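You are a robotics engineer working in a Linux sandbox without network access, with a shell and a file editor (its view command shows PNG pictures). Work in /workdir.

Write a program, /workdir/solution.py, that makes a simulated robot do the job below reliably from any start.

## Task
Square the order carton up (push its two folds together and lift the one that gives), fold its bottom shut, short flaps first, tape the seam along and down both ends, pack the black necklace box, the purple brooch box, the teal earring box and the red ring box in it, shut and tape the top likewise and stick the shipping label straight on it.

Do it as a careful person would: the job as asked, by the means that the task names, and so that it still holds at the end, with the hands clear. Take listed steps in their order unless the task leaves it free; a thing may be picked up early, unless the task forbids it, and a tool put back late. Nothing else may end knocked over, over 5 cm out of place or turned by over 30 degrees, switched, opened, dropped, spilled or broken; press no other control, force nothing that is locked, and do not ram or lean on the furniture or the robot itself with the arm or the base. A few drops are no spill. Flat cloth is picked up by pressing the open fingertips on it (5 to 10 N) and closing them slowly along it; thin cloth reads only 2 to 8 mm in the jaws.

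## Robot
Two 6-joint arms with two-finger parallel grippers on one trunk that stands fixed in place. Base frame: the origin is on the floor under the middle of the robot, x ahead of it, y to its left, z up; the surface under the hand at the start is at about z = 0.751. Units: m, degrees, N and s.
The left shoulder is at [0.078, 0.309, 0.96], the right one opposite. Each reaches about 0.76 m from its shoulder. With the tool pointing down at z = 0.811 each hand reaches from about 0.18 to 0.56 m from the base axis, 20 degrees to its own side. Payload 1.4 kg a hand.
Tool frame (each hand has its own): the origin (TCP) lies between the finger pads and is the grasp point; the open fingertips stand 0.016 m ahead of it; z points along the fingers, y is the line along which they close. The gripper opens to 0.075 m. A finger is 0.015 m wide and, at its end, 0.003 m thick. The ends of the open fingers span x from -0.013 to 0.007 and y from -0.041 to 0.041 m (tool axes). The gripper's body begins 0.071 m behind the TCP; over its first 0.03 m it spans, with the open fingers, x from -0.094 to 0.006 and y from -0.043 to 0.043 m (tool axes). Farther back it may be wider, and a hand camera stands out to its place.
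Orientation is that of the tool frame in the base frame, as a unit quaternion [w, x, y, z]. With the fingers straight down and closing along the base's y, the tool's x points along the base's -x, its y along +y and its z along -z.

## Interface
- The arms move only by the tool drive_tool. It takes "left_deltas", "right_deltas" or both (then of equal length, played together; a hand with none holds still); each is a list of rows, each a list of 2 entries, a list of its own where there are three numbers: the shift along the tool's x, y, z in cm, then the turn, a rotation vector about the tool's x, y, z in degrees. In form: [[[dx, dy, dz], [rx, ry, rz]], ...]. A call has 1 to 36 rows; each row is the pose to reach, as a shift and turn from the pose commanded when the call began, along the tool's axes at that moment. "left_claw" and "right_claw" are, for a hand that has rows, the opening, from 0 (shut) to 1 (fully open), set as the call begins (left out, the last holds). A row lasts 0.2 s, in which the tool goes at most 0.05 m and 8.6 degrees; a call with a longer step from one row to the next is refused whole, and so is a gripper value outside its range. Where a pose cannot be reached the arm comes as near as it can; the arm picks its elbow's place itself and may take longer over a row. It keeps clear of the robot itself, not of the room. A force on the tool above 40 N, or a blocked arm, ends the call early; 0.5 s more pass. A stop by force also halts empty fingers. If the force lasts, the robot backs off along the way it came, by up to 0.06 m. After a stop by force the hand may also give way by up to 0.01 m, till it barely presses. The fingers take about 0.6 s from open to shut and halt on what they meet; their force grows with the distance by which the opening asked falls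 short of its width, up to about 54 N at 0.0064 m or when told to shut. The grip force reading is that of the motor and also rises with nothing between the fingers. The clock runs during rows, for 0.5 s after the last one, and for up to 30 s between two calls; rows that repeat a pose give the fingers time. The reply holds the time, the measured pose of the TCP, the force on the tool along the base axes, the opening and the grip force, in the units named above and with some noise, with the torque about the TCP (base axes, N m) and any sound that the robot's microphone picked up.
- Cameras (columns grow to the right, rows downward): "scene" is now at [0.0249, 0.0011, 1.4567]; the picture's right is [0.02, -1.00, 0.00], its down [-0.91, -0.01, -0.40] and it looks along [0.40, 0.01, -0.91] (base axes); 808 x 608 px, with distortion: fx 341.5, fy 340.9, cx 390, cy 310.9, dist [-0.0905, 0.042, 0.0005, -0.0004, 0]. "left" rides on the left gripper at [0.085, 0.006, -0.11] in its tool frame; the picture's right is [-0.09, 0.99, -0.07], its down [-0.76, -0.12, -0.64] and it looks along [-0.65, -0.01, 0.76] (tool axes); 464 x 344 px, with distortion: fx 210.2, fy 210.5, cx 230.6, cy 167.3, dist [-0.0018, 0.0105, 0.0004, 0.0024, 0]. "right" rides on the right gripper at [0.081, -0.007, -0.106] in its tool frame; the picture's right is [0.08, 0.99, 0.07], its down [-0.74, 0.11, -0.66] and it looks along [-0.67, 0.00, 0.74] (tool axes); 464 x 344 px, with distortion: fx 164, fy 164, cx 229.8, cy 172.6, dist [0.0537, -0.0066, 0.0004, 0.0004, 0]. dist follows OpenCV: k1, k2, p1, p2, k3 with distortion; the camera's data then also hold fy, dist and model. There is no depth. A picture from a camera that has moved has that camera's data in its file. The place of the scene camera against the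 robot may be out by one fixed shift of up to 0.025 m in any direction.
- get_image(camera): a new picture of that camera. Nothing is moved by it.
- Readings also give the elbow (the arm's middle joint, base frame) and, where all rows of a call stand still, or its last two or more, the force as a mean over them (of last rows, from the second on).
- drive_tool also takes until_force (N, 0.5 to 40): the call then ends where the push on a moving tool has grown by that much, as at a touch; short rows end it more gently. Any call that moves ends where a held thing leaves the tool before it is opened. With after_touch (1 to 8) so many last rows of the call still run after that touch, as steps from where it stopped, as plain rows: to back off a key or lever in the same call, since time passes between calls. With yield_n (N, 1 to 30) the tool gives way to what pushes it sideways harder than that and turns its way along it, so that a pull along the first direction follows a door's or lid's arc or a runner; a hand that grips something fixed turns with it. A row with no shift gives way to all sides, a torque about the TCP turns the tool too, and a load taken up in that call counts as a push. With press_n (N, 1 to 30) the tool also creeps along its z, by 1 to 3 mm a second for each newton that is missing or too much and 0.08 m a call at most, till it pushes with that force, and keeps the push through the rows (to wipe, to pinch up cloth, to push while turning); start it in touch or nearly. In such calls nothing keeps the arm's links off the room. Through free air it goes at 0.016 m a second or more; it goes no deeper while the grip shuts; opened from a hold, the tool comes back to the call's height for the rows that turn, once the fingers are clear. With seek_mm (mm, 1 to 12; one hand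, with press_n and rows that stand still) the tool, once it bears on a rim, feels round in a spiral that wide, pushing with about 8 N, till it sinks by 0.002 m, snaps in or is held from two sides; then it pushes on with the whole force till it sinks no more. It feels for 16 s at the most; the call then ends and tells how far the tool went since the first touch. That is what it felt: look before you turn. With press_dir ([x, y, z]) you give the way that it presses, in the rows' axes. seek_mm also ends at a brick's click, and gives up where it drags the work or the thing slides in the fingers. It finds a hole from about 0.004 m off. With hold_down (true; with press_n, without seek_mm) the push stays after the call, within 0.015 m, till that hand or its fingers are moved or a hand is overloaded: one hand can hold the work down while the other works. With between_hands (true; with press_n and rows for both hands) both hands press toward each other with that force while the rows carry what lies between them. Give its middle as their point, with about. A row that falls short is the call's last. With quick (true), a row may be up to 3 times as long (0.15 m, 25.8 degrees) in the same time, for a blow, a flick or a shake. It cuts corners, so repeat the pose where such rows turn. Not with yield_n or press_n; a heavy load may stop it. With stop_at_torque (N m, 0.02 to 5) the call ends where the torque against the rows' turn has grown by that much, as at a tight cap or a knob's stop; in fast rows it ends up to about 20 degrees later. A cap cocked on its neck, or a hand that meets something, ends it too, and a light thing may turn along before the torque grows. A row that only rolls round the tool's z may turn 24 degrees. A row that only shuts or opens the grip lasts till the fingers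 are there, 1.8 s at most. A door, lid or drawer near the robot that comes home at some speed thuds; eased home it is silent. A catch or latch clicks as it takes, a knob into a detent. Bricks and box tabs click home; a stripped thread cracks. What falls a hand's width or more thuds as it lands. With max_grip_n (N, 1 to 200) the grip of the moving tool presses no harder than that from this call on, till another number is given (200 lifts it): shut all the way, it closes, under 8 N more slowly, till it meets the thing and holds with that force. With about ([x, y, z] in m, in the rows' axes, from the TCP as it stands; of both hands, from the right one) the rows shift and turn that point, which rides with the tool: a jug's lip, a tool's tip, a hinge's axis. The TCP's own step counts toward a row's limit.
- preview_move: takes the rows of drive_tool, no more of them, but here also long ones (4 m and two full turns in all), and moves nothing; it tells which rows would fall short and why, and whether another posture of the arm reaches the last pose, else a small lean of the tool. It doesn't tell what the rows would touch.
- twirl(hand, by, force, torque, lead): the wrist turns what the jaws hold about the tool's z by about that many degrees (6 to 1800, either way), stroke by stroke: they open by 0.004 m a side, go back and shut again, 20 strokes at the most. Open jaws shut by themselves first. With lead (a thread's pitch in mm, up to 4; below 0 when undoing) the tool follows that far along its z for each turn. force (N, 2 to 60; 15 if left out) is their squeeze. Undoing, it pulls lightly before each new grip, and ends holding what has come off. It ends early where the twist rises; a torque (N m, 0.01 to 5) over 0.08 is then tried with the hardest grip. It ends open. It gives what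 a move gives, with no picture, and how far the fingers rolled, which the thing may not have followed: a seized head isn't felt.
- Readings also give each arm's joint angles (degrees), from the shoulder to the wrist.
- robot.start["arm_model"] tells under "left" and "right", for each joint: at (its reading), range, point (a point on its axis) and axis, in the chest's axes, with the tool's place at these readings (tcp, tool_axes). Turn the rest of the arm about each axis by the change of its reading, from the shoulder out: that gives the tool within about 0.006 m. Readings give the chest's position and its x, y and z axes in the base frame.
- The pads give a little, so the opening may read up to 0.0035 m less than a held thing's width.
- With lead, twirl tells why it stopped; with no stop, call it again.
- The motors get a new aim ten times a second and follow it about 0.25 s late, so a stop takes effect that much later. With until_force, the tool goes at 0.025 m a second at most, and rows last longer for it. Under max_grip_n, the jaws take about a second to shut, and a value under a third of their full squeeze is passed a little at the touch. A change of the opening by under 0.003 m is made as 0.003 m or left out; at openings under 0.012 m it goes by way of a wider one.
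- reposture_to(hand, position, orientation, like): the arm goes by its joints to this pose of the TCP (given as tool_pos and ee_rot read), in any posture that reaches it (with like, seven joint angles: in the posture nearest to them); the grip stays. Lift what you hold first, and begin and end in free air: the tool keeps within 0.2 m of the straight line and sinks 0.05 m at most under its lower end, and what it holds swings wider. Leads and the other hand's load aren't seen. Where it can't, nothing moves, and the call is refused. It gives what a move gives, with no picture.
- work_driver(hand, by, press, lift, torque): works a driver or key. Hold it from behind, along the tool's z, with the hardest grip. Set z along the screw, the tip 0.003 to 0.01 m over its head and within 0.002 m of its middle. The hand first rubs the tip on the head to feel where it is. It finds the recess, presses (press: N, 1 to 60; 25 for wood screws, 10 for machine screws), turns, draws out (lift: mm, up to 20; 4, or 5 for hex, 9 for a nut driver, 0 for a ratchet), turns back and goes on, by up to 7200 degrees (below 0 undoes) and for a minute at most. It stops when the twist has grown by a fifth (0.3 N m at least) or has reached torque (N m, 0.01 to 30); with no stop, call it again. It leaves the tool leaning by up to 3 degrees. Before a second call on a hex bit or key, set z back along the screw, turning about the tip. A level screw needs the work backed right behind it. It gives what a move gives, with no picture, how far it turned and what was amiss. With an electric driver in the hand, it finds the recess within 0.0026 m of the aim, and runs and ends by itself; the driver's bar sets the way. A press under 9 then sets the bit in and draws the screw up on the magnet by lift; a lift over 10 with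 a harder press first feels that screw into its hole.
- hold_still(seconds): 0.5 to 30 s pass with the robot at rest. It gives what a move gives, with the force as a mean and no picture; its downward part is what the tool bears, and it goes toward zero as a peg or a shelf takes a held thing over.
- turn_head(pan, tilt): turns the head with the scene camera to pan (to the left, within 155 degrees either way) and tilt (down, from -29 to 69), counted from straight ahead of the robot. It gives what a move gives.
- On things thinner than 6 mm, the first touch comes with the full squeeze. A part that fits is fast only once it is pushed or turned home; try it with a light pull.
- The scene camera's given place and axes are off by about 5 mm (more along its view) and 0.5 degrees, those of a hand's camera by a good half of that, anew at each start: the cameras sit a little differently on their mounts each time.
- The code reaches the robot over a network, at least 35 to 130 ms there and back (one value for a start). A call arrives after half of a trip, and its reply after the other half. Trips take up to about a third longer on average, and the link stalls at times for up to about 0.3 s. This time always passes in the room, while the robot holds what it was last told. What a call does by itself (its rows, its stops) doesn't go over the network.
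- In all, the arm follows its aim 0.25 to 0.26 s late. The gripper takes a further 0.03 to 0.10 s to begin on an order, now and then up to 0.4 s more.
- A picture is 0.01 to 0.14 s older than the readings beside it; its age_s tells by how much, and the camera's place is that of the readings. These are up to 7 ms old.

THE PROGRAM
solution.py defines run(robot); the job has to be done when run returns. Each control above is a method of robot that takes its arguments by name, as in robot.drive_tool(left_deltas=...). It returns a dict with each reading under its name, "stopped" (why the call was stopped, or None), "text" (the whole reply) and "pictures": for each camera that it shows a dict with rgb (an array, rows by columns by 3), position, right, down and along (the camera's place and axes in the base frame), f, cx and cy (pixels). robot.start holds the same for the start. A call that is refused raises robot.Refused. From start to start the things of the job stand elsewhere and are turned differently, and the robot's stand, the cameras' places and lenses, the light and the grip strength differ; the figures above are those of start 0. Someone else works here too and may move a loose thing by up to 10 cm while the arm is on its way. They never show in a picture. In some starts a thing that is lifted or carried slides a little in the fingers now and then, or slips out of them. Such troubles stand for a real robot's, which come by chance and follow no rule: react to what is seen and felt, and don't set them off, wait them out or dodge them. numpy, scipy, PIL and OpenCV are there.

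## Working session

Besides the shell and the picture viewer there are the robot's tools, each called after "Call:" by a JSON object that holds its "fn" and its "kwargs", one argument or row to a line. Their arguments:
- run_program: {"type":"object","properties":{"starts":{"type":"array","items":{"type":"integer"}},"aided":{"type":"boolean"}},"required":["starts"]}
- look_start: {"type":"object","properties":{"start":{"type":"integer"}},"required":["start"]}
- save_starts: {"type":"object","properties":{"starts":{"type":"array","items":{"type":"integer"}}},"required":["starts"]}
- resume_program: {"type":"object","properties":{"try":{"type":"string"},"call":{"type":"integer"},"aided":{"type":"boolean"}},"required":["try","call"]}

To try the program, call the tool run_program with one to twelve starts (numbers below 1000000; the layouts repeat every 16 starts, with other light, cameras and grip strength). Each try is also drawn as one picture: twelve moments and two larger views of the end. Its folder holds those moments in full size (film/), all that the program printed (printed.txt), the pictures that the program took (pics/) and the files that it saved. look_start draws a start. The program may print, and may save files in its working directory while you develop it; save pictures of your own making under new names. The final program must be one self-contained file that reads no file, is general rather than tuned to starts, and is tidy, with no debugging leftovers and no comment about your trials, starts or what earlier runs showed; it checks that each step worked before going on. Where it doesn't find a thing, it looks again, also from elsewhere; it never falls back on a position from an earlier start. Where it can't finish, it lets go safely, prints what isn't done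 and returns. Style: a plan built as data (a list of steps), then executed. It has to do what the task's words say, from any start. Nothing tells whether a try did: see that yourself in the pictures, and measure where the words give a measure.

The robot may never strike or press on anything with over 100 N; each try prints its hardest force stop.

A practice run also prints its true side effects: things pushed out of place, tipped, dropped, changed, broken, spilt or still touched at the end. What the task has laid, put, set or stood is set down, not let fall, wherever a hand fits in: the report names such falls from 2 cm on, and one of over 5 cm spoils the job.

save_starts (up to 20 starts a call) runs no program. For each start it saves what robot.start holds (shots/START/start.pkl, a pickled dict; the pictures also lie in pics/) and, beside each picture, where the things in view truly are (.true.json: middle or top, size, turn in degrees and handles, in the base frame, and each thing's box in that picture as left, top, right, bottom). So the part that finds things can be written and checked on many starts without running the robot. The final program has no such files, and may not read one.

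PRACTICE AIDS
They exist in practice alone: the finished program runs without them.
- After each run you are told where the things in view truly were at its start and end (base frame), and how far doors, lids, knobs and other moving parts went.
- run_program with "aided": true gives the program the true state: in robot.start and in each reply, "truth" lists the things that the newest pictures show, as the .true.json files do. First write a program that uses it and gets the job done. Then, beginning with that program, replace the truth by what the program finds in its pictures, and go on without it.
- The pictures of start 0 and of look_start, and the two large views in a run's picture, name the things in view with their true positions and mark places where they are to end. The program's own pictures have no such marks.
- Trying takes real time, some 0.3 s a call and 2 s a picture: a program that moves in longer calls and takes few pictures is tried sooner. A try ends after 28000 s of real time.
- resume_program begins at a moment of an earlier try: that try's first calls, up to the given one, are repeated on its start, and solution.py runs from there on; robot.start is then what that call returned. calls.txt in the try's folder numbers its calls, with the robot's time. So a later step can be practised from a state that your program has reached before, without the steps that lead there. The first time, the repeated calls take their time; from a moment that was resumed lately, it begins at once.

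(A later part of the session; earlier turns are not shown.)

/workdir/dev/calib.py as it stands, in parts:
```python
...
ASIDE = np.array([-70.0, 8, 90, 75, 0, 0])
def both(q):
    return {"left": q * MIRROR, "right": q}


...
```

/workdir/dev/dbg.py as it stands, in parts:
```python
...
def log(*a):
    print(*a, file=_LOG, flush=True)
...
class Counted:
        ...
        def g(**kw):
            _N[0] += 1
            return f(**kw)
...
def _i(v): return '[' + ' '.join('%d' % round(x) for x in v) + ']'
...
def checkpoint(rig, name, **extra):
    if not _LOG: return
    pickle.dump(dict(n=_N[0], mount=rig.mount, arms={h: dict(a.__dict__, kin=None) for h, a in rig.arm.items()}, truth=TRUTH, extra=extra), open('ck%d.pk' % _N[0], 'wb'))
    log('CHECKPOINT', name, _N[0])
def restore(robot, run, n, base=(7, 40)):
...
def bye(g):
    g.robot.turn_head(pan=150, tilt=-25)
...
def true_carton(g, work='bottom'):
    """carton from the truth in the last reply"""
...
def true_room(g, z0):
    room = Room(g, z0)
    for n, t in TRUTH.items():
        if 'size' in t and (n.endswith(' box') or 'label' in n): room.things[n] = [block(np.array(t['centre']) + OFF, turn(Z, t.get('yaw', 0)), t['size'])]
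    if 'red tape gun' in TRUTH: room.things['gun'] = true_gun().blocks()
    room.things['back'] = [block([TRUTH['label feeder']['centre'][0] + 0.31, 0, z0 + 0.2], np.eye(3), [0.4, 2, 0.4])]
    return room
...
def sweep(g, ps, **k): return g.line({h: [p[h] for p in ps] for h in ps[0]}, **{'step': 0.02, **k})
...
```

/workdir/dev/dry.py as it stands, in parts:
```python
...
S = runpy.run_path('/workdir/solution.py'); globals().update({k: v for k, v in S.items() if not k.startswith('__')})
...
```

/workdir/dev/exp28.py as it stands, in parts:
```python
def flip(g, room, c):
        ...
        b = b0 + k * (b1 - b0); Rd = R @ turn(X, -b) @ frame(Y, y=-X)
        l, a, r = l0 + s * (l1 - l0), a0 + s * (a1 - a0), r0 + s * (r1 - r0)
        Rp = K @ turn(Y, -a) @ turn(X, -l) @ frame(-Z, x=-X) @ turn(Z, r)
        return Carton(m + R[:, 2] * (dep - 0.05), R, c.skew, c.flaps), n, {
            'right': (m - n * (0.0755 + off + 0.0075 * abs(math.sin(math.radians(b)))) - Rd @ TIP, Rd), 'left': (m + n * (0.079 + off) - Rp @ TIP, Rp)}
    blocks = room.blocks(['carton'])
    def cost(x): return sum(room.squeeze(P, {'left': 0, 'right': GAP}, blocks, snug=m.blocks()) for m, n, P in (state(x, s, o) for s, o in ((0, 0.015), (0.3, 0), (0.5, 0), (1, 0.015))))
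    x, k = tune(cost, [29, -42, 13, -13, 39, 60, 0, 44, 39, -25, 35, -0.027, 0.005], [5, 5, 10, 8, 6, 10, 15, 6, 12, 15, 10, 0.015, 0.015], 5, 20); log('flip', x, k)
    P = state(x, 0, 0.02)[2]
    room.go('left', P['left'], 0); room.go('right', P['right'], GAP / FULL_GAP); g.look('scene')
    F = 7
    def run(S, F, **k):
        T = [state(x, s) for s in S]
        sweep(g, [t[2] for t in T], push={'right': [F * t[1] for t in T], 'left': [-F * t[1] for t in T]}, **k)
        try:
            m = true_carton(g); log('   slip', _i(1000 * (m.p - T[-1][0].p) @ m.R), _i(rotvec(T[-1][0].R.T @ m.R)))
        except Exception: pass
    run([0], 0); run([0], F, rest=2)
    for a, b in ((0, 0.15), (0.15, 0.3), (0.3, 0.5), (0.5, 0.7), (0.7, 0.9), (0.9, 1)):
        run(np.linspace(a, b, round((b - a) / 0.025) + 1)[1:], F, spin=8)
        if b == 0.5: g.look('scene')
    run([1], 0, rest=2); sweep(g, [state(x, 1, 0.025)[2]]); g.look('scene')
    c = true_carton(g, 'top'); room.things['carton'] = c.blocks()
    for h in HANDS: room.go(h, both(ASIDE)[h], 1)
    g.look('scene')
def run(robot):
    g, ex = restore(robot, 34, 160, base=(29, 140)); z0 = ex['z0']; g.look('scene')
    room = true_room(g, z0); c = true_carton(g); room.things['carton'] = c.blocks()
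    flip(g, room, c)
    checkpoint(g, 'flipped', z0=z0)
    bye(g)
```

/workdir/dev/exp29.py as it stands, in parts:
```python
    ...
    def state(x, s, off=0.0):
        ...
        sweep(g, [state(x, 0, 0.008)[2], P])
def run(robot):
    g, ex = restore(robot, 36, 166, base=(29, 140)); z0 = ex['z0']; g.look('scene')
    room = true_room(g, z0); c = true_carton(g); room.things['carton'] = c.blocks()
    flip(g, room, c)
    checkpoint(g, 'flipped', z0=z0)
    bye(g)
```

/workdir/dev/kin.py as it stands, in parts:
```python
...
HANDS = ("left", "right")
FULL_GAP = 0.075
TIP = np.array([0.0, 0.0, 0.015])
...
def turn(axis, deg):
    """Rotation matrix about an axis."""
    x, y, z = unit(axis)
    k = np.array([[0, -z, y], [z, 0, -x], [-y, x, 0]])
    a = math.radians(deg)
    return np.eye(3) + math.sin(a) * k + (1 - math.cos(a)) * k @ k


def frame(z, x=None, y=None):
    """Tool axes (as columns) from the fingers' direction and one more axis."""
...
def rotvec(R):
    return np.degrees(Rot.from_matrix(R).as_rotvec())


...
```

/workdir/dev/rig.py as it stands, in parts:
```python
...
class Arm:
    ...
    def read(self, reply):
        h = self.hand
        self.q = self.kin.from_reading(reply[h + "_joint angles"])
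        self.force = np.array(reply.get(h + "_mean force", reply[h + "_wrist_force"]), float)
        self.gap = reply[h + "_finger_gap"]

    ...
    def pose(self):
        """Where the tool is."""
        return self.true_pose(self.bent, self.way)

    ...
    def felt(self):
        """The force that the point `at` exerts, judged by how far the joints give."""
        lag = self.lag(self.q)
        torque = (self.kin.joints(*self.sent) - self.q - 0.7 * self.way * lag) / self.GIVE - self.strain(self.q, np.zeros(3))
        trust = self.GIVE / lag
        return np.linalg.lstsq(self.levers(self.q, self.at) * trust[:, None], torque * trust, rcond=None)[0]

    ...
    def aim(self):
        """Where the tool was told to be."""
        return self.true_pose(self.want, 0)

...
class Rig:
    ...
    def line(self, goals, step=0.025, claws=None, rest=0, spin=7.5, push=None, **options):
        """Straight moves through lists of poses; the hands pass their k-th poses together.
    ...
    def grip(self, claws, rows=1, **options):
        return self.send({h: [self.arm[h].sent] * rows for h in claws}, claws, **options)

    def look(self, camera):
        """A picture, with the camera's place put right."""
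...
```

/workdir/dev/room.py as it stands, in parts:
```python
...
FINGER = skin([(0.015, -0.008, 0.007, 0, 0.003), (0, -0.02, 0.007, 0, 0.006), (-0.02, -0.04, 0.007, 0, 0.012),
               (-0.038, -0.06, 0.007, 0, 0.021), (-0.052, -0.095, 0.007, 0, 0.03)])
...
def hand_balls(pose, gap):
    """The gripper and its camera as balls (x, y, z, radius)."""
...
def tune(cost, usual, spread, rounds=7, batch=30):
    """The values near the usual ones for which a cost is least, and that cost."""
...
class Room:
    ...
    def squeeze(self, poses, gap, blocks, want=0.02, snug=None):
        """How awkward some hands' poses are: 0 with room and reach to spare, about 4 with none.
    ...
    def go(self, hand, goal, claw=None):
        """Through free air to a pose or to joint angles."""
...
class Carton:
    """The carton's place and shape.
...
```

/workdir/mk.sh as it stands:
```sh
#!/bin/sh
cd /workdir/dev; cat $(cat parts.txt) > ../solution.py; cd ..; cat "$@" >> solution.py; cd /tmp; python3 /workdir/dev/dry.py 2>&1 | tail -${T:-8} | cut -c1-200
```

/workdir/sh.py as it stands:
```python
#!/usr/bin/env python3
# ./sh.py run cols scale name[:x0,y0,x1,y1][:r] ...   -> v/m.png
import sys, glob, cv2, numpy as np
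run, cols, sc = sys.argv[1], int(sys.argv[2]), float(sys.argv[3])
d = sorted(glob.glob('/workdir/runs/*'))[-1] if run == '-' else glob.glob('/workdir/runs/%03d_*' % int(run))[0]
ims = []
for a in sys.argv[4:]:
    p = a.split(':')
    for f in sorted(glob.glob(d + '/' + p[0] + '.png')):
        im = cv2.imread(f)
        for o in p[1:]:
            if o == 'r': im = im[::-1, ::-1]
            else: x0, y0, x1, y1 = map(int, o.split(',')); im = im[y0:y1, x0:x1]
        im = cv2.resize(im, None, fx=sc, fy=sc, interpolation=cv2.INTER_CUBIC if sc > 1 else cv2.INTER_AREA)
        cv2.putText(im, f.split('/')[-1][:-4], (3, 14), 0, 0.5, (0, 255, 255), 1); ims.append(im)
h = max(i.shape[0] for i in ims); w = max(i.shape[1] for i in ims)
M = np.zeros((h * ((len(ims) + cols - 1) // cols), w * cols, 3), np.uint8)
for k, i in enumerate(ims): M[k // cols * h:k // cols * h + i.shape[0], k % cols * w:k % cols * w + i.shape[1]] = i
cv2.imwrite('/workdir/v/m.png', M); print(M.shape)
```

```bash
cd /workdir && ./lg 40 170
```

```text
/workdir/runs/037_start3/
PIC 167s C[0.413,-0.228,0.866] y-46 t90 fbf=90 ftf=1 kbf=90 label[0.592,0.126,0.82] y-123 t0 lbf=98 lw=87 rbf=98 rtf=1
flip [ 29.    -42.     13.    -13.     39.     60.      0.     44.     39.    -25.     35.     -0.027   0.005] 0.0
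#168 t=236 l[516 -111 854] e[-6 -1 -2] f[-5 -3 1] g0.0 r[400 -241 859] e[0 2 1] f[4 4 1] g65.8  C[0.414,-0.226,0.865] y-46 t90
     [(np.float64(-6.0), np.float64(0.8), np.float64(0.8)), (np.float64(5.9), np.float64(0.6), np.float64(-2.2))]
#169 t=237 l[519 -113 854] e[-3 -3 7] f[-5 -4 0] g0.0 r[401 -241 850] e[1 2 2] f[4 4 0] g65.8  C[0.416,-0.227,0.865] y-46 t90
     [(np.float64(-6.3), np.float64(-0.4), np.float64(2.0)), (np.float64(5.7), np.float64(0.4), np.float64(2.5))]
#170 t=238 l[519 -112 843] e[-3 -2 6] f[-5 -5 -1] g0.0 r[401 -241 840] e[2 2 2] f[4 4 0] g65.8  
     [(np.float64(-6.5), np.float64(-0.5), np.float64(4.8)), (np.float64(5.9), np.float64(0.4), np.float64(3.5))]
#171 t=239 l[519 -112 833] e[-3 -2 6] f[-4 -5 -1] g0.0 r[401 -241 830] e[1 2 1] f[4 4 1] g65.8  
     [(np.float64(-6.6), np.float64(-0.6), np.float64(2.8)), (np.float64(5.7), np.float64(0.8), np.float64(2.8))]
#172 t=240 l[523 -106 822] e[-4 -2 -5] f[0 1 1] g0.0 r[393 -247 829] e[-1 1 0] f[-2 -2 2] g65.8  
#173 t=241 l[525 -108 858] e[3 2 1] f[0 -1 -1] g0.0 r[399 -242 859] e[0 0 1] f[0 0 0] g65.8  
#174 t=242 l[519 -115 858] e[-3 -5 1] f[-10 -8 0] g0.0 r[400 -242 860] e[1 1 1] f[9 9 1] g65.8  C[0.415,-0.226,0.868] y-46 t91
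     [(np.float64(-12.9), np.float64(0.0), np.float64(-1.0)), (np.float64(12.9), np.float64(0.6), np.float64(-0.4))]
#175 t=243 l[521 -116 856] e[-1 -6 10] f[-10 -9 -1] g0.0 r[401 -242 850] e[1 1 2] f[9 9 1] g65.8  C[0.416,-0.227,0.865] y-46 t90
     [(np.float64(-13.5), np.float64(-0.8), np.float64(3.9)), (np.float64(13.0), np.float64(0.5), np.float64(3.6))]
#176 t=244 l[523 -118 855] e[1 -8 18] f[-10 -9 -2] g0.0 r[401 -242 840] e[2 1 2] f[9 9 1] g65.8  C[0.418,-0.229,0.865] y-46 t90
     [(np.float64(-13.5), np.float64(-1.7), np.float64(5.4)), (np.float64(12.6), np.float64(0.8), np.float64(2.9))]
#177 t=246 l[525 -120 849] e[3 -10 23] f[-10 -9 -2] g0.0 r[401 -242 830] e[2 1 2] f[9 9 1] g65.8  C[0.419,-0.229,0.865] y-46 t90
     [(np.float64(-13.3), np.float64(-2.3), np.float64(4.3)), (np.float64(13.1), np.float64(0.7), np.float64(2.9))]
#178 t=246 l[521 -109 822] e[-7 -5 -5] f[0 2 2] g0.0 r[392 -249 827] e[-2 0 -1] f[-2 -1 2] g65.8  C[0.417,-0.231,0.865] y-46 t90
#179 t=247 l[522 -110 857] e[0 0 0] f[0 0 0] g0.0 r[399 -243 858] e[0 0 0] f[0 0 -1] g65.8  
CHECKPOINT flipped 179
```

```bash
cd /workdir && python3 - <<'EOF'
s=open('dev/exp28.py').read()
a=s.index("    P = state(x, 0, 0.02)[2]"); b=s.index("def run(robot):")
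s=s[:a]+'''    m, n, P = state(x, 0); F = 14
    def at(off, dz): 
        P = state(x, 0, off)[2]
        return {h: (p + dz * Z + (h == 'left') * gl / 2 * R[:, 1] * np.sign(R[:, 1] @ n), R) for h, (p, R) in P.items()}
    for gl, gr, b in ((0.02, 0, 29), (0.012, 0.05, 0), (0, 0.03, 15)):
        x[0] = b; log('TEST', gl, gr, b)
        sweep(g, [at(0.012, 0)], push={'right': [0 * n], 'left': [0 * n]}); g.grip({'left': gl / FULL_GAP, 'right': gr / FULL_GAP}, rows=2)
        for dz in (0, -0.015, -0.03):
            sweep(g, [at(0, dz)], push={'right': [F * n], 'left': [-F * n]}, step=0.005, rest=1)
            log('    ', np.array([(a.felt @ n, a.felt[2], a.force[2]) for a in g.arm.values()]).round(1).tolist())
'''+s[b:]
s=s.replace("restore(robot, 34, 160","restore(robot, 36, 166")
open('dev/exp29.py','w').write(s)
EOF
./mk.sh dev/prim.py dev/exp29.py | tail -1
```

```text
<run_path>.Trouble: a joint of the right arm would pass its end
```

Call:
{"fn": "resume_program", "kwargs": {
  "try": "036_start3",
  "call": 166,
  "aided": true
}}

```text
start 3: the program crashed; ended at 241 s after 6 calls; force stops 0; side effects: order carton is still touched; order carton back is still touched; picture: runs/038_start3/film.png
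truly, at the start (base frame, m): order carton middle [0.466, -0.13, 0.746], turned -87.0 degrees; black necklace box middle [0.392, 0.201, 0.759], turned -120.0 degrees; order carton inside top [0.424, -0.132, 0.82], turned -87.0 degrees; purple brooch box middle [0.351, 0.082, 0.761], turned -90.0 degrees; teal earring box middle [0.457, 0.096, 0.76], turned -101.0 degrees; red ring box middle [0.498, 0.204, 0.765], turned -83.0 degrees; shipping label middle [0.595, 0.101, 0.82], turned -95.0 degrees; order carton left bottom flap middle [0.384, -0.101, 0.752], turned to 0.0 degrees (shut 90.0, open 0.0); order carton front bottom flap middle [0.382, -0.133, 0.746], turned to 0.0 degrees (shut 90.0, open 0.0); order carton left wall middle [0.465, -0.097, 0.752], turned to 2.0 degrees (shut 90.0, open 0.0); order carton back bottom flap middle [0.389, -0.278, 0.755], turned to 0.0 degrees (shut 90.0, open 0.0); order carton back wall middle [0.473, -0.274, 0.755], turned to 178.0 degrees (shut 90.0, open 0.0); order carton left top flap middle [0.545, -0.093, 0.752], turned to 0.0 degrees (shut 90.0, open 0.0); order carton front top flap middle [0.55, -0.126, 0.746], turned to 0.0 degrees (shut 90.0, open 0.0); order carton back top flap middle [0.557, -0.271, 0.755], turned to 0.0 degrees (shut 90.0, open 0.0); label feeder middle [0.621, 0.098, 0.782], turned -95.0 degrees
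truly, at the end (base frame, m): order carton middle [0.422, -0.233, 0.865], turned -45.0 degrees; black necklace box middle [0.392, 0.201, 0.759], turned -120.0 degrees; order carton inside top [0.474, -0.181, 0.908], turned -45.0 degrees; purple brooch box middle [0.351, 0.082, 0.761], turned -90.0 degrees; teal earring box middle [0.457, 0.096, 0.76], turned -101.0 degrees; red ring box middle [0.498, 0.204, 0.765], turned -83.0 degrees; shipping label middle [0.592, 0.126, 0.82], turned -123.0 degrees; order carton back wall middle [0.531, -0.133, 0.865], turned to 92.7 degrees (shut 90.0, open 0.0); order carton front top flap middle [0.422, -0.233, 0.781], turned to 0.9 degrees (shut 90.0, open 0.0); order carton back top flap middle [0.531, -0.134, 0.781], turned to 0.5 degrees (shut 90.0, open 0.0); order carton back bottom flap middle [0.505, -0.159, 0.913], turned to 90.5 degrees (shut 90.0, open 0.0); order carton front bottom flap middle [0.448, -0.207, 0.913], turned to 90.5 degrees (shut 90.0, open 0.0); order carton left bottom flap middle [0.425, -0.135, 0.904], turned to 98.1 degrees (shut 90.0, open 0.0); order carton left wall middle [0.401, -0.108, 0.865], turned to 87.3 degrees (shut 90.0, open 0.0); order carton left top flap middle [0.401, -0.108, 0.785], turned to -0.5 degrees (shut 90.0, open 0.0); order carton right wall middle [0.552, -0.259, 0.865], turned to 87.3 degrees (shut 90.0, open 0.0)
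truly, parts that move: order carton left bottom flap turns from 90 (shut) to 0 (open) degrees: 0 at the start, 0 to 98.1 on the way, 98.1 at the end; order carton front bottom flap turns from 90 (shut) to 0 (open) degrees: 0 at the start, 0 to 90.5 on the way, 90.5 at the end; order carton left wall turns from 90 (shut) to 0 (open) degrees: 2 at the start, 2 to 87.3 on the way, 87.3 at the end; order carton back bottom flap turns from 90 (shut) to 0 (open) degrees: 0 at the start, 0 to 90.5 on the way, 90.5 at the end; order carton back wall turns from 90 (shut) to 0 (open) degrees: 178 at the start, 92.7 to 178 on the way, 92.7 at the end; order carton left top flap turns from 90 (shut) to 0 (open) degrees: 0 at the start, -0.5 to 0 on the way, -0.5 at the end; order carton front top flap turns from 90 (shut) to 0 (open) degrees: 0 at the start, 0 to 0.9 on the way, 0.9 at the end; order carton back top flap turns from 90 (shut) to 0 (open) degrees: 0 at the start, 0 to 1.2 on the way, 0.5 at the end
Traceback (most recent call last):
  File "solution.py", line 1090, in run
    flip(g, room, c)
    ~~~~^^^^^^^^^^^^
  File "solution.py", line 1083, in flip
    sweep(g, [at(0.012, 0)], push={'right': [0 * n], 'left': [0 * n]}); g.grip({'left': gl / FULL_GAP, 'right': gr / FULL_GAP}, rows=2)
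    ~~~~~^^^^^^^^^^^^^^^^^^^^^^^^^^^^^^^^^^^^^^^^^^^^^^^^^^^^^^^^^^^^^
  File "solution.py", line 1006, in sweep
    def sweep(g, ps, **k): return g.line({h: [p[h] for p in ps] for h in ps[0]}, **{'step': 0.02, **k})
                                  ~~~~~~^^^^^^^^^^^^^^^^^^^^^^^^^^^^^^^^^^^^^^^^^^^^^^^^^^^^^^^^^^^^^^^
  File "solution.py", line 328, in line
    return self.play(paths, claws, pushes, **options)
           ~~~~~~~~~^^^^^^^^^^^^^^^^^^^^^^^^^^^^^^^^^
  File "solution.py", line 298, in play
    poses = {h: self.arm[h].commands(list(path) + [path[-1]] * (n - len(path)), (push or {}).get(h)) for h, path in paths.items()}
                ~~~~~~~~~~~~~~~~~~~~^^^^^^^^^^^^^^^^^^^^^^^^^^^^^^^^^^^^^^^^^^^^^^^^^^^^^^^^^^^^^^^^
  File "solution.py", line 242, in commands
    raise Trouble(f"a joint of the {self.hand} arm would pass its end")
<run_path>.Trouble: a joint of the right arm would pass its end
```

```bash
cd /workdir && ./lg 40 130 | grep -v 'f\[0 0 0\]'
```

```text
/workdir/runs/038_start3/
PIC 167s C[0.413,-0.228,0.866] y-46 t90 fbf=90 ftf=1 kbf=90 ktf=1.2 label[0.592,0.126,0.82] y-123 t0 lbf=98 lw=87 rbf=98
flip [ 29.    -42.     13.    -13.     39.     60.      0.     44.     39.    -25.     35.     -0.027   0.005] 0.0
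TEST 0.02 0 29
#168 t=236 l[538 -100 851] e[-2 0 -2] f[0 1 1] g0.0 r[391 -251 858] e[1 0 0] f[-2 -1 2] g65.8  C[0.413,-0.229,0.865] y-46 t90
#170 t=238 l[524 -111 857] e[-7 -3 3] f[-9 -10 -1] g19.0 r[398 -243 857] e[-1 0 -1] f[11 11 -1] g0.0  C[0.417,-0.231,0.866] y-44 t
     [[-13.5, -1.4, -0.9], [15.6, -1.5, 0.3]]
#171 t=240 l[527 -113 855] e[-4 -5 16] f[-9 -11 -2] g19.2 r[402 -244 844] e[3 -2 1] f[9 10 1] g0.0  C[0.42,-0.232,0.865] y-44 t90
     [[-13.9, -2.2, 5.4], [13.1, 0.8, 3.7]]
#172 t=241 l[531 -117 853] e[0 -9 30] f[-9 -10 -4] g19.2 r[402 -244 830] e[3 -2 2] f[9 10 1] g0.0  C[0.422,-0.233,0.865] y-45 t90 
     [[-13.8, -3.8, 6.7], [13.6, 0.6, 1.8]]
TEST 0.012 0.05 0
```

```bash
cd /workdir && cat > dev/exp29.py <<'EOF'
def run(robot):
    g, ex = restore(robot, 36, 166, base=(29, 140)); z0 = ex['z0']; g.look('scene'); F = 12
    R0 = {h: a.aim[1] for h, a in g.arm.items()}
    def at(off, dz, Rs, gaps):
        P = {}
        for h, s in (('left', 1), ('right', -1)):
            b = hand_balls((np.zeros(3), Rs[h]), gaps[h])[:2 * len(FINGER), :3]; b = b[b @ Rs[h][:, 2] > -0.01]; k = b[np.argmin(s * b @ n)]
            P[h] = c.p + s * n * (0.0755 + off) + dz * Z - Rs[h] @ TIP - n * ((k - Rs[h] @ TIP) @ n), Rs[h]
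        return P
    c = true_carton(g); n = c.R[:, 1]; u = c.R[:, 0]
    for name, Rs, gaps in (('R one tip back edge, L both +x edges', {'right': turn(Z, -14) @ R0['right'], 'left': frame(-n * 0.6 + 0.7 * u - 0.4 * Z, x=-n)}, {'left': 0, 'right': 0.06}),
                           ('R side face, L one +x edge', {'right': frame(0.7 * n - 0.6 * Z + 0.3 * u, y=n), 'left': frame(-n * 0.6 + 0.7 * u - 0.4 * Z, x=-n) @ turn(Z, 20)}, {'left': 0.05, 'right': 0})):
        log('TEST', name); c = true_carton(g)
        g.line({h: (a.aim[0] + s * 0.025 * n, a.aim[1]) for (h, a), s in zip(g.arm.items(), (1, -1))}, push={'right': [0 * n], 'left': [0 * n]})
        sweep(g, [at(0.025, 0.02, Rs, gaps)], claws={h: v / FULL_GAP for h, v in gaps.items()})
        for dz in (0.02, 0.005, -0.01):
            sweep(g, [at(0, dz, Rs, gaps)], push={'right': [F * n], 'left': [-F * n]}, step=0.005, rest=1)
            log('    ', np.array([(a.felt @ n, a.felt[2], a.force[2]) for a in g.arm.values()]).round(1).tolist())
    bye(g)
EOF
./mk.sh dev/prim.py dev/exp29.py | tail -3
```

```text
     [[1.0, 0.5, 0.4], [-2.8, 1.4, -0.2]]
     [[1.0, 0.5, 0.4], [-2.7, 1.4, -0.2]]
dry ok: 12 calls, 15 s
```

Call:
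{"fn": "resume_program", "kwargs": {
  "try": "036_start3",
  "call": 166,
  "aided": true
}}

```text
start 3: the program ran to its end; ended at 254 s after 12 calls; force stops 0; side effects: order carton is still touched; order carton back is still touched; order carton back bottom is still touched; picture: runs/039_start3/film.png
truly, at the start (base frame, m): order carton middle [0.466, -0.13, 0.746], turned -87.0 degrees; black necklace box middle [0.392, 0.201, 0.759], turned -120.0 degrees; order carton inside top [0.424, -0.132, 0.82], turned -87.0 degrees; purple brooch box middle [0.351, 0.082, 0.761], turned -90.0 degrees; teal earring box middle [0.457, 0.096, 0.76], turned -101.0 degrees; red ring box middle [0.498, 0.204, 0.765], turned -83.0 degrees; shipping label middle [0.595, 0.101, 0.82], turned -95.0 degrees; order carton left bottom flap middle [0.384, -0.101, 0.752], turned to 0.0 degrees (shut 90.0, open 0.0); order carton front bottom flap middle [0.382, -0.133, 0.746], turned to 0.0 degrees (shut 90.0, open 0.0); order carton left wall middle [0.465, -0.097, 0.752], turned to 2.0 degrees (shut 90.0, open 0.0); order carton back bottom flap middle [0.389, -0.278, 0.755], turned to 0.0 degrees (shut 90.0, open 0.0); order carton back wall middle [0.473, -0.274, 0.755], turned to 178.0 degrees (shut 90.0, open 0.0); order carton left top flap middle [0.545, -0.093, 0.752], turned to 0.0 degrees (shut 90.0, open 0.0); order carton front top flap middle [0.55, -0.126, 0.746], turned to 0.0 degrees (shut 90.0, open 0.0); order carton back top flap middle [0.557, -0.271, 0.755], turned to 0.0 degrees (shut 90.0, open 0.0); label feeder middle [0.621, 0.098, 0.782], turned -95.0 degrees
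truly, at the end (base frame, m): order carton middle [0.439, -0.237, 0.885], turned -36.0 degrees; order carton back wall middle [0.531, -0.123, 0.861], turned to 92.7 degrees (shut 90.0, open 0.0); order carton front bottom flap middle [0.465, -0.201, 0.926], turned to 90.4 degrees (shut 90.0, open 0.0); order carton front top flap middle [0.431, -0.248, 0.802], turned to -0.9 degrees (shut 90.0, open 0.0); order carton back top flap middle [0.519, -0.139, 0.78], turned to 9.8 degrees (shut 90.0, open 0.0); order carton left wall middle [0.399, -0.117, 0.873], turned to 87.3 degrees (shut 90.0, open 0.0); order carton left top flap middle [0.391, -0.127, 0.794], turned to -0.5 degrees (shut 90.0, open 0.0); red tape gun middle [0.559, -0.454, 0.774], turned 34.0 degrees; leaflet middle [0.878, -0.311, 0.939], turned -88.0 degrees
truly, parts that move: order carton left bottom flap turns from 90 (shut) to 0 (open) degrees: 0 at the start, 0 to 98.1 on the way, 97.9 at the end; order carton front bottom flap turns from 90 (shut) to 0 (open) degrees: 0 at the start, 0 to 90.5 on the way, 90.4 at the end; order carton left wall turns from 90 (shut) to 0 (open) degrees: 2 at the start, 2 to 87.3 on the way, 87.3 at the end; order carton back bottom flap turns from 90 (shut) to 0 (open) degrees: 0 at the start, 0 to 90.5 on the way, 90.5 at the end; order carton back wall turns from 90 (shut) to 0 (open) degrees: 178 at the start, 92.7 to 178 on the way, 92.7 at the end; order carton left top flap turns from 90 (shut) to 0 (open) degrees: 0 at the start, -0.5 to 0 on the way, -0.5 at the end; order carton front top flap turns from 90 (shut) to 0 (open) degrees: 0 at the start, -0.9 to 1 on the way, -0.9 at the end; order carton back top flap turns from 90 (shut) to 0 (open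) degrees: 0 at the start, 0 to 9.8 on the way, 9.8 at the end
```

```bash
cd /workdir && ./lg 40 130
```

```text
/workdir/runs/039_start3/
PIC 167s C[0.413,-0.228,0.866] y-46 t90 fbf=90 ftf=1 kbf=90 ktf=1.2 label[0.592,0.126,0.82] y-123 t0 lbf=98 lw=87 rbf=98
TEST R one tip back edge, L both +x edges
#168 t=236 l[538 -93 857] e[-1 0 0] f[0 0 0] g0.0 r[382 -261 858] e[0 1 0] f[-1 -1 1] g65.8  C[0.413,-0.229,0.865] y-45 t90
#169 t=239 l[541 -91 886] e[0 0 -3] f[0 0 0] g0.0 r[373 -263 889] e[-1 0 -2] f[0 0 -1] g59.7  
#170 t=240 l[521 -113 887] e[-2 -4 -2] f[-9 -7 0] g0.0 r[386 -231 892] e[-6 14 2] f[9 6 -1] g59.7  C[0.408,-0.228,0.875] y-56 t94 
     [[-11.2, -0.4, -2.1], [11.0, -0.9, 1.1]]
#171 t=242 l[521 -113 871] e[-2 -5 -3] f[-9 -7 0] g0.0 r[386 -230 878] e[-5 16 2] f[8 5 1] g59.7  C[0.41,-0.227,0.873] y-56 t93
     [[-11.1, 0.3, 1.1], [9.2, 0.6, 4.2]]
#172 t=243 l[521 -113 856] e[-2 -5 -3] f[-9 -7 0] g0.0 r[386 -230 864] e[-5 16 4] f[9 6 0] g59.7  C[0.411,-0.226,0.874] y-56 t93
     [[-11.1, 0.4, 1.1], [10.9, -0.3, 4.2]]
TEST R side face, L one +x edge
#173 t=244 l[535 -98 854] e[-6 -7 -5] f[0 3 1] g0.0 r[374 -259 864] e[0 4 3] f[-3 -2 3] g59.7  C[0.406,-0.229,0.865] y-56 t90
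#174 t=246 l[550 -95 889] e[-1 -1 -4] f[1 0 1] g49.8 r[384 -263 896] e[-1 0 -1] f[0 0 0] g0.0  
#175 t=248 l[519 -119 896] e[-13 -8 3] f[-7 -8 -1] g50.5 r[417 -245 914] e[13 0 18] f[9 9 -2] g0.0  C[0.431,-0.239,0.889] y-37 t10
     [[-10.3, -0.8, -0.8], [12.3, -2.4, 1.5]]
#176 t=249 l[523 -118 892] e[-10 -6 14] f[-7 -9 -2] g50.8 r[425 -246 909] e[21 -1 27] f[8 9 -3] g0.0  C[0.437,-0.238,0.887] y-36 t
     [[-11.1, -1.6, 4.3], [12.3, -2.9, 6.4]]
#177 t=251 l[525 -117 890] e[-8 -6 27] f[-7 -9 -3] g51.0 r[429 -248 896] e[25 -3 29] f[7 9 -3] g0.0  C[0.439,-0.237,0.885] y-36 t9
     [[-11.6, -2.8, 7.3], [11.7, -3.2, 6.4]]
```

```bash
cd /workdir
sed -i 's/    F = 7$/    F = 16/; s/restore(robot, 34, 160/restore(robot, 36, 163/; s/^    room.go(.left., P\[.left.\], 0); room.go(.right., P\[.right.\], GAP \/ FULL_GAP); g.look(.scene.)/    pass/; s/for a, b in ((0, 0.15), (0.15, 0.3), (0.3, 0.5), (0.5, 0.7), (0.7, 0.9), (0.9, 1))/for a, b in zip(np.arange(10) \/ 10, np.arange(1, 11) \/ 10)/; s/\[-F \* t\[1\] for t in T\]/[-F * t[1] + 0.85 * Z * (F > 0) for t in T]/' dev/exp28.py && ./mk.sh dev/prim.py dev/exp28.py | tail -1
```

```text
dry ok: 21 calls, 24 s
```

Call:
{"fn": "resume_program", "kwargs": {
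  "try": "036_start3",
  "call": 163,
  "aided": true
}}

```text
start 3: the program ran to its end; ended at 262 s after 21 calls; force stops 0; side effects: none; picture: runs/040_start3/film.png
truly, at the start (base frame, m): order carton middle [0.466, -0.13, 0.746], turned -87.0 degrees; black necklace box middle [0.392, 0.201, 0.759], turned -120.0 degrees; order carton inside top [0.424, -0.132, 0.82], turned -87.0 degrees; purple brooch box middle [0.351, 0.082, 0.761], turned -90.0 degrees; teal earring box middle [0.457, 0.096, 0.76], turned -101.0 degrees; red ring box middle [0.498, 0.204, 0.765], turned -83.0 degrees; shipping label middle [0.595, 0.101, 0.82], turned -95.0 degrees; order carton left bottom flap middle [0.384, -0.101, 0.752], turned to 0.0 degrees (shut 90.0, open 0.0); order carton front bottom flap middle [0.382, -0.133, 0.746], turned to 0.0 degrees (shut 90.0, open 0.0); order carton left wall middle [0.465, -0.097, 0.752], turned to 2.0 degrees (shut 90.0, open 0.0); order carton back bottom flap middle [0.389, -0.278, 0.755], turned to 0.0 degrees (shut 90.0, open 0.0); order carton back wall middle [0.473, -0.274, 0.755], turned to 178.0 degrees (shut 90.0, open 0.0); order carton left top flap middle [0.545, -0.093, 0.752], turned to 0.0 degrees (shut 90.0, open 0.0); order carton front top flap middle [0.55, -0.126, 0.746], turned to 0.0 degrees (shut 90.0, open 0.0); order carton back top flap middle [0.557, -0.271, 0.755], turned to 0.0 degrees (shut 90.0, open 0.0); label feeder middle [0.621, 0.098, 0.782], turned -95.0 degrees
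truly, at the end (base frame, m): order carton middle [0.33, -0.196, 0.853], turned 93.0 degrees; order carton inside top [0.369, -0.12, 0.856], turned 93.0 degrees
truly, parts that move: order carton left bottom flap turns from 90 (shut) to 0 (open) degrees: 0 at the start, 0 to 98.2 on the way, 96 at the end; order carton front bottom flap turns from 90 (shut) to 0 (open) degrees: 0 at the start, 0 to 90.5 on the way, 90.4 at the end; order carton left wall turns from 90 (shut) to 0 (open) degrees: 2 at the start, 2 to 87.8 on the way, 87.8 at the end; order carton back bottom flap turns from 90 (shut) to 0 (open) degrees: 0 at the start, 0 to 90.5 on the way, 90.4 at the end; order carton back wall turns from 90 (shut) to 0 (open) degrees: 178 at the start, 92.2 to 178 on the way, 92.2 at the end; order carton left top flap turns from 90 (shut) to 0 (open) degrees: 0 at the start, -0.5 to 0 on the way, -0.2 at the end; order carton front top flap turns from 90 (shut) to 0 (open) degrees: 0 at the start, 0 to 1.4 on the way, 1.3 at the end; order carton back top flap turns from 90 (shut) to 0 (open) degrees: 0 at the start, 0 to 1.4 on the way, 1.1 at the end
```

```bash
cd /workdir && ./lg 40 120
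```

```text
/workdir/runs/040_start3/
PIC 164s C[0.413,-0.23,0.865] y-46 t90 fbf=90 ftf=1 kbf=90 label[0.592,0.126,0.82] y-123 t0 lbf=98 lw=87 rbf=98 rtf=1
flip [ 29.    -42.     13.    -13.     39.     60.      0.     44.     39.    -25.     35.     -0.027   0.005] 0.0
#165 t=233 l[517 -108 848] e[-4 3 -9] f[0 -1 0] g0.0 r[397 -244 856] e[-3 0 -2] f[2 1 -1] g65.8  
   slip [0 0 0] [0 0 0]
#166 t=234 l[516 -113 855] e[-5 -3 -2] f[-12 -9 1] g0.0 r[402 -244 860] e[3 1 1] f[10 10 1] g65.8  C[0.415,-0.226,0.874]
   slip [-1 4 6] [-2 1 0]
#167 t=236 l[490 -101 851] e[-19 2 -33] f[-8 -12 5] g0.0 r[425 -237 933] e[19 14 35] f[8 10 -5] g66.0  C[0.418,-0.215,0.
   slip [-13 11 -2] [-21 2 0]
#168 t=237 l[457 -102 869] e[-40 -4 -34] f[-3 -14 6] g0.0 r[436 -251 955] e[22 6 29] f[2 11 -6] g65.8  C[0.424,-0.228,0.
   slip [-18 6 -11] [-25 -8 1]
#169 t=238 l[429 -106 883] e[-56 -12 -32] f[0 -13 6] g0.0 r[445 -260 965] e[24 1 22] f[-3 11 -5] g65.8  C[0.434,-0.237,0
   slip [-22 5 -21] [-30 -11 0]
#170 t=240 l[404 -110 889] e[-71 -18 -24] f[3 -13 7] g0.0 r[450 -268 956] e[24 -6 11] f[-6 13 -5] g65.8  C[0.442,-0.246,
   slip [-19 6 -35] [-34 -12 -2]
#171 t=241 l[395 -110 898] e[-71 -20 -14] f[5 -14 5] g0.0 r[448 -274 942] e[21 -11 -3] f[-7 13 -4] g65.8  C[0.45,-0.252,
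   slip [-5 4 -38] [-31 -9 -7]
PIC 172s ktf=1.4
#173 t=243 l[407 -129 979] e[-53 -41 65] f[2 -9 -1] g0.0 r[433 -263 914] e[7 0 -32] f[-5 8 4] g66.5  C[0.39,-0.225,0.841
   slip [25 -7 -83] [-23 -28 50]
#174 t=244 l[424 -137 983] e[-30 -50 89] f[-1 -3 -4] g0.0 r[410 -241 898] e[-15 22 -26] f[0 3 5] g66.3  C[0.373,-0.18,0.
   slip [4 16 -86] [-10 -58 59]
#175 t=246 l[411 -141 937] e[-41 -55 60] f[0 0 0] g0.0 r[410 -230 904] e[-15 34 4] f[-1 0 1] g65.8  C[0.345,-0.171,0.839
   slip [20 65 -110] [-35 -69 34]
#176 t=247 l[406 -142 904] e[-43 -57 54] f[0 0 0] g0.0 r[417 -225 882] e[-8 40 17] f[0 0 0] g65.8  C[0.326,-0.182,0.841]
   slip [-8 68 -117] [-31 -88 19]
#177 t=248 l[405 -144 861] e[-42 -58 48] f[0 0 0] g0.0 r[415 -230 835] e[-6 35 20] f[1 1 -1] g65.8  C[0.33,-0.196,0.853]
   slip [-55 62 -112] [-12 -89 -9]
#178 t=250 l[450 -91 819] e[2 -6 5] f[0 1 0] g0.0 r[417 -263 815] e[-4 2 0] f[0 0 -1] g65.8  
   slip [-55 62 -112] [-12 -89 -9]
#179 t=250 l[451 -62 812] e[-1 -1 -1] f[0 1 1] g0.0 r[416 -288 816] e[-1 1 1] f[0 -1 0] g65.8  
PIC 180s gun[0.559,-0.454,0.774] y34 t0
#181 t=256 l[165 562 1000] e[1 0 -1] f[0 0 -1] g75.0  rtf=1.1
#182 t=259 r[161 -588 1000] e[1 1 -2] f[0 0 2] g74.7  
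PIC 183s 
CHECKPOINT flipped 183
```

```bash
cd /workdir
cat >> dev/prim.py <<'EOF'
def touch(point, toward, R, gap=0.0):
    """The pose in which the fingertips' foremost corner in a direction lies at a point."""
    n = np.tanh(8 * toward @ R)
    return point - R @ [0.0075 * n[0] - 0.0005, (gap / 2 + 0.003) * n[1], TIP[2]], R
EOF
cat > dev/exp30.py <<'EOF'
def flip(g, room, c):
    z0 = room.level; OUT, DEP = 0.07, 0.078
    radius, start = math.hypot(0.108 + OUT, DEP), math.degrees(math.atan2(DEP, 0.108 + OUT))
    def state(x, s, off=0.0):
        """s: 0 clamp, 1 lifted, 2 above the arc, 3 down"""
        yaw, ex, ey = x[12:]; k = np.interp(s, [0.5, 2], [0, 1])
        K = turn(Z, yaw * k) @ c.R; n = K[:, 1]
        th = np.interp(s, [0, 0.4, 0.8, 1, 2, 3], [0, 18, 46, 100, 100, 180]); R = K @ turn(Y, th)
        a = np.r_[c.p[:2], z0] - OUT * c.R[:, 0] + np.interp(s, [0, 1], [0.17 - DEP, 0.215]) * Z
        E = turn(Z, yaw) @ c.R
        b = np.r_[c.p[:2] + [ex, ey], z0] + E @ ([-0.108, 0, 0] + turn(Y, np.interp(s, [2, 3], [-85, 0])) @ [0.108 + OUT, 0, DEP]) + np.interp(s, [2, 2.1], [0.03, 0]) * Z
        m = a + np.interp(s, [1, 2], [0, 1]) * (b - a); P = {}
        for i, (h, sg) in enumerate((('left', 1), ('right', -1))):
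            l, az, r = x[6 * i:6 * i + 3] + k * (x[6 * i + 3:6 * i + 6] - x[6 * i:6 * i + 3])
            P[h] = touch(m + sg * n * (0.0755 + off), -sg * n, K @ turn(Y, -az) @ turn(X, -sg * l) @ frame(-Z, x=-X) @ turn(Z, sg * r))
        return Carton(m + R @ [OUT, 0, DEP - 0.05], R, c.skew, c.flaps), n, P
    blocks = room.blocks(['carton'])
    def cost(x): return sum(room.squeeze(P, 0, blocks, snug=m.blocks()) for m, n, P in (state(x, s, o) for s, o in ((0, 0), (0, 0.02), (1, 0), (2, 0), (3, 0), (3, 0.02))))
    x, k = tune(cost, [42, 55, -18, 42, 40, -18, 42, 15, -18, 42, 35, -18, 30, -0.03, 0.0], [5, 12, 3] * 4 + [10, 0.015, 0.015], 8, 20); log('flip', x, k)
    P = state(x, 0, 0.02)[2]
    for h in HANDS: room.go(h, P[h], 0)
    F = 5.5
    def run(S, F, **k):
        T = [state(x, s) for s in S]
        sweep(g, [t[2] for t in T], push={'right': [F * (t[1] + 0.08 * Z) for t in T], 'left': [F * (0.08 * Z - t[1]) for t in T]}, **k)
        try:
            m = true_carton(g); log('   s %.1f' % S[-1], [_i(1000 * (a.pose[0] + a.pose[1] @ TIP - m.p) @ m.R) for a in g.arm.values()], _i(rotvec(T[-1][0].R.T @ m.R)))
        except Exception: pass
    run([0], 0); run([0], F, rest=2)
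    K = [0, 0.4, 0.8, 1, 2, 2.1, 2.3, 2.5, 2.75, 3]
    for a, b in zip(K, K[1:]):
        run(np.linspace(a, b, round((b - a) / 0.05) + 1)[1:], F, spin=8)
        if b in (1, 2, 2.5): g.look('scene')
    run([3], 0, rest=2); sweep(g, [state(x, 3, 0.025)[2]]); g.look('scene')
    c = true_carton(g, 'top'); room.things['carton'] = c.blocks()
    for h in HANDS: room.go(h, both(ASIDE)[h], 1)
    g.look('scene')
def run(robot):
    g, ex = restore(robot, 36, 163, base=(29, 140)); z0 = ex['z0']; g.look('scene')
    room = true_room(g, z0); c = true_carton(g); room.things['carton'] = c.blocks()
    flip(g, room, c)
    checkpoint(g, 'flipped', z0=z0)
    bye(g)
EOF
T=30 ./mk.sh dev/prim.py dev/exp30.py | grep -v '   s'
```

```text
flip [ 42.    55.   -18.    42.    40.   -18.    42.    15.   -18.    42.    35.   -18.    30.    -0.03   0.  ] 0.0
dry ok: 24 calls, 32 s
```

Call:
{"fn": "resume_program", "kwargs": {
  "try": "036_start3",
  "call": 163,
  "aided": true
}}

```text
start 3: the program ran to its end; ended at 270 s after 24 calls; force stops 0; side effects: none; picture: runs/041_start3/film.png
truly, at the start (base frame, m): order carton middle [0.466, -0.13, 0.746], turned -87.0 degrees; black necklace box middle [0.392, 0.201, 0.759], turned -120.0 degrees; order carton inside top [0.424, -0.132, 0.82], turned -87.0 degrees; purple brooch box middle [0.351, 0.082, 0.761], turned -90.0 degrees; teal earring box middle [0.457, 0.096, 0.76], turned -101.0 degrees; red ring box middle [0.498, 0.204, 0.765], turned -83.0 degrees; shipping label middle [0.595, 0.101, 0.82], turned -95.0 degrees; order carton left bottom flap middle [0.384, -0.101, 0.752], turned to 0.0 degrees (shut 90.0, open 0.0); order carton front bottom flap middle [0.382, -0.133, 0.746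], turned to 0.0 degrees (shut 90.0, open 0.0); order carton left wall middle [0.465, -0.097, 0.752], turned to 2.0 degrees (shut 90.0, open 0.0); order carton back bottom flap middle [0.389, -0.278, 0.755], turned to 0.0 degrees (shut 90.0, open 0.0); order carton back wall middle [0.473, -0.274, 0.755], turned to 178.0 degrees (shut 90.0, open 0.0); order carton left top flap middle [0.545, -0.093, 0.752], turned to 0.0 degrees (shut 90.0, open 0.0); order carton front top flap middle [0.55, -0.126, 0.746], turned to 0.0 degrees (shut 90.0, open 0.0); order carton back top flap middle [0.557, -0.271, 0.755], turned to 0.0 degrees (shut 90.0, open 0.0); label feeder middle [0.621, 0.098, 0.782], turned -95.0 degrees
truly, at the end (base frame, m): order carton middle [0.418, -0.248, 0.794], turned 163.0 degrees
truly, parts that move: order carton left bottom flap turns from 90 (shut) to 0 (open) degrees: 0 at the start, 0 to 98.2 on the way, 95.5 at the end; order carton front bottom flap turns from 90 (shut) to 0 (open) degrees: 0 at the start, 0 to 90.5 on the way, 90.4 at the end; order carton left wall turns from 90 (shut) to 0 (open) degrees: 2 at the start, 2 to 87.3 on the way, 87.3 at the end; order carton back bottom flap turns from 90 (shut) to 0 (open) degrees: 0 at the start, 0 to 90.5 on the way, 90.4 at the end; order carton back wall turns from 90 (shut) to 0 (open) degrees: 178 at the start, 92.7 to 178 on the way, 92.7 at the end; order carton left top flap turns from 90 (shut) to 0 (open) degrees: 0 at the start, -0.5 to 0 on the way, -0.5 at the end; order carton front top flap turns from 90 (shut) to 0 (open) degrees: 0 at the start, 0 to 1.2 on the way, 1.2 at the end; order carton back top flap turns from 90 (shut) to 0 (open) degrees: 0 at the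 start, 0 to 0.9 on the way, 0.9 at the end
```

```bash
cd /workdir && ./lg 40 130; ./sh.py - 3 1.1 '1[7-9]*s:240,110,620,450'
```

```text
/workdir/runs/041_start3/
PIC 164s C[0.413,-0.23,0.865] y-46 t90 fbf=90 ftf=1 kbf=90 label[0.592,0.126,0.82] y-123 t0 lbf=98 lw=87 rbf=98 rtf=1
flip [ 42.    55.   -18.    42.    40.   -18.    42.    15.   -18.    42.    35.   -18.    30.    -0.03   0.  ] 0.0
#165 t=234 l[490 -50 842] e[-2 1 -2] f[0 0 0] g0.0  
#166 t=237 r[339 -209 845] e[-1 0 1] f[2 1 -2] g0.0  
#167 t=238 l[474 -62 837] e[-3 3 -7] f[0 0 0] g0.0 r[353 -194 844] e[-1 0 0] f[2 1 -2] g0.0  C[0.413,-0.23,0.865] y-45 t90
   s 0.0 ['[-68 80 -32]', '[-65 -79 -30]'] [0 0 0]
#168 t=239 l[473 -65 840] e[-4 0 -4] f[-4 -3 1] g0.0 r[354 -195 844] e[0 0 0] f[5 5 0] g0.0  C[0.415,-0.23,0.866] y-45 t90
   s 0.0 ['[-67 77 -31]', '[-66 -79 -30]'] [0 0 1]
#169 t=241 l[477 -67 892] e[0 -2 -1] f[-4 -3 1] g0.0 r[356 -194 894] e[1 1 1] f[3 3 1] g0.0  C[0.418,-0.235,0.892] y-46 t89
   s 0.4 ['[-68 77 -28]', '[-65 -79 -27]'] [1 1 -1]
#170 t=244 l[468 -61 945] e[-2 -2 2] f[-3 -4 0] g0.0 r[362 -200 943] e[1 0 1] f[3 4 1] g0.0  C[0.425,-0.232,0.906] y-39 t89
   s 0.8 ['[-73 77 -25]', '[-68 -78 -24]'] [1 0 0]
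#171 t=245 l[463 -57 964] e[-2 -1 -3] f[-3 -4 1] g0.0 r[368 -203 968] e[2 0 1] f[2 4 1] g0.0  C[0.385,-0.201,0.884] y155 t93 rtf=1
   s 1.0 ['[-81 77 -29]', '[-76 -78 -24]'] [1 5 -3]
PIC 172s C[0.402,-0.212,0.89] y-108 t92 ktf=1
#173 t=250 l[294 -49 968] e[1 -2 1] f[-1 -6 0] g0.0 r[248 -220 967] e[1 0 0] f[0 4 2] g0.0  C[0.282,-0.212,0.882] y155 t89 ftf=1.2
   s 2.0 ['[-79 77 -31]', '[-80 -80 -27]'] [1 -6 1]
PIC 174s C[0.282,-0.213,0.882] y157 t89 gun[0.559,-0.454,0.774] y34 t0
#175 t=251 l[321 -58 950] e[1 -3 6] f[-1 -5 0] g0.0 r[274 -227 946] e[0 1 2] f[3 6 0] g0.0  C[0.3,-0.214,0.859] y150 t87
   s 2.1 ['[-77 76 -30]', '[-80 -79 -27]'] [1 -6 3]
#176 t=252 l[377 -75 953] e[1 -4 8] f[-2 -4 0] g0.0 r[329 -242 947] e[0 1 2] f[2 6 0] g0.0  C[0.333,-0.224,0.861] y158 t88
   s 2.3 ['[-77 76 -32]', '[-79 -78 -28]'] [1 -6 3]
#177 t=253 l[432 -90 940] e[3 -5 9] f[-2 -4 0] g0.0 r[384 -256 935] e[2 2 4] f[1 5 0] g0.0  C[0.366,-0.232,0.853] y160 t88 lbf=97
   s 2.5 ['[-78 75 -33]', '[-80 -78 -30]'] [0 -5 3]
PIC 178s rbf=96
#179 t=255 l[486 -105 895] e[0 -4 6] f[-2 -4 0] g0.0 r[438 -270 890] e[-2 3 0] f[1 4 1] g0.0  C[0.393,-0.239,0.826] y161 t89
   s 2.8 ['[-78 74 -36]', '[-81 -77 -32]'] [0 0 3]
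#180 t=257 l[525 -116 835] e[0 -4 4] f[-2 -4 1] g0.0 r[478 -281 833] e[0 4 2] f[1 4 1] g0.0  C[0.416,-0.247,0.794] y163 t90
   s 3.0 ['[-79 74 -35]', '[-82 -77 -33]'] [0 0 2]
#181 t=258 l[528 -113 832] e[2 0 2] f[0 0 -1] g0.0 r[480 -285 831] e[1 -1 0] f[0 0 0] g0.0  C[0.418,-0.248,0.794] y163 t90 lbf=96
   s 3.0 ['[-79 78 -33]', '[-83 -81 -31]'] [0 0 1]
#182 t=259 l[530 -89 825] e[-2 -1 -5] f[-1 1 1] g0.0 r[471 -307 829] e[-1 1 -2] f[-1 -1 1] g0.0  
PIC 183s 
#184 t=264 l[165 563 999] e[2 1 -2] f[0 0 1] g75.0  
#185 t=267 r[160 -588 999] e[0 0 -2] f[0 0 3] g75.0  
PIC 186s 
CHECKPOINT flipped 186
(748, 1254, 3)
```

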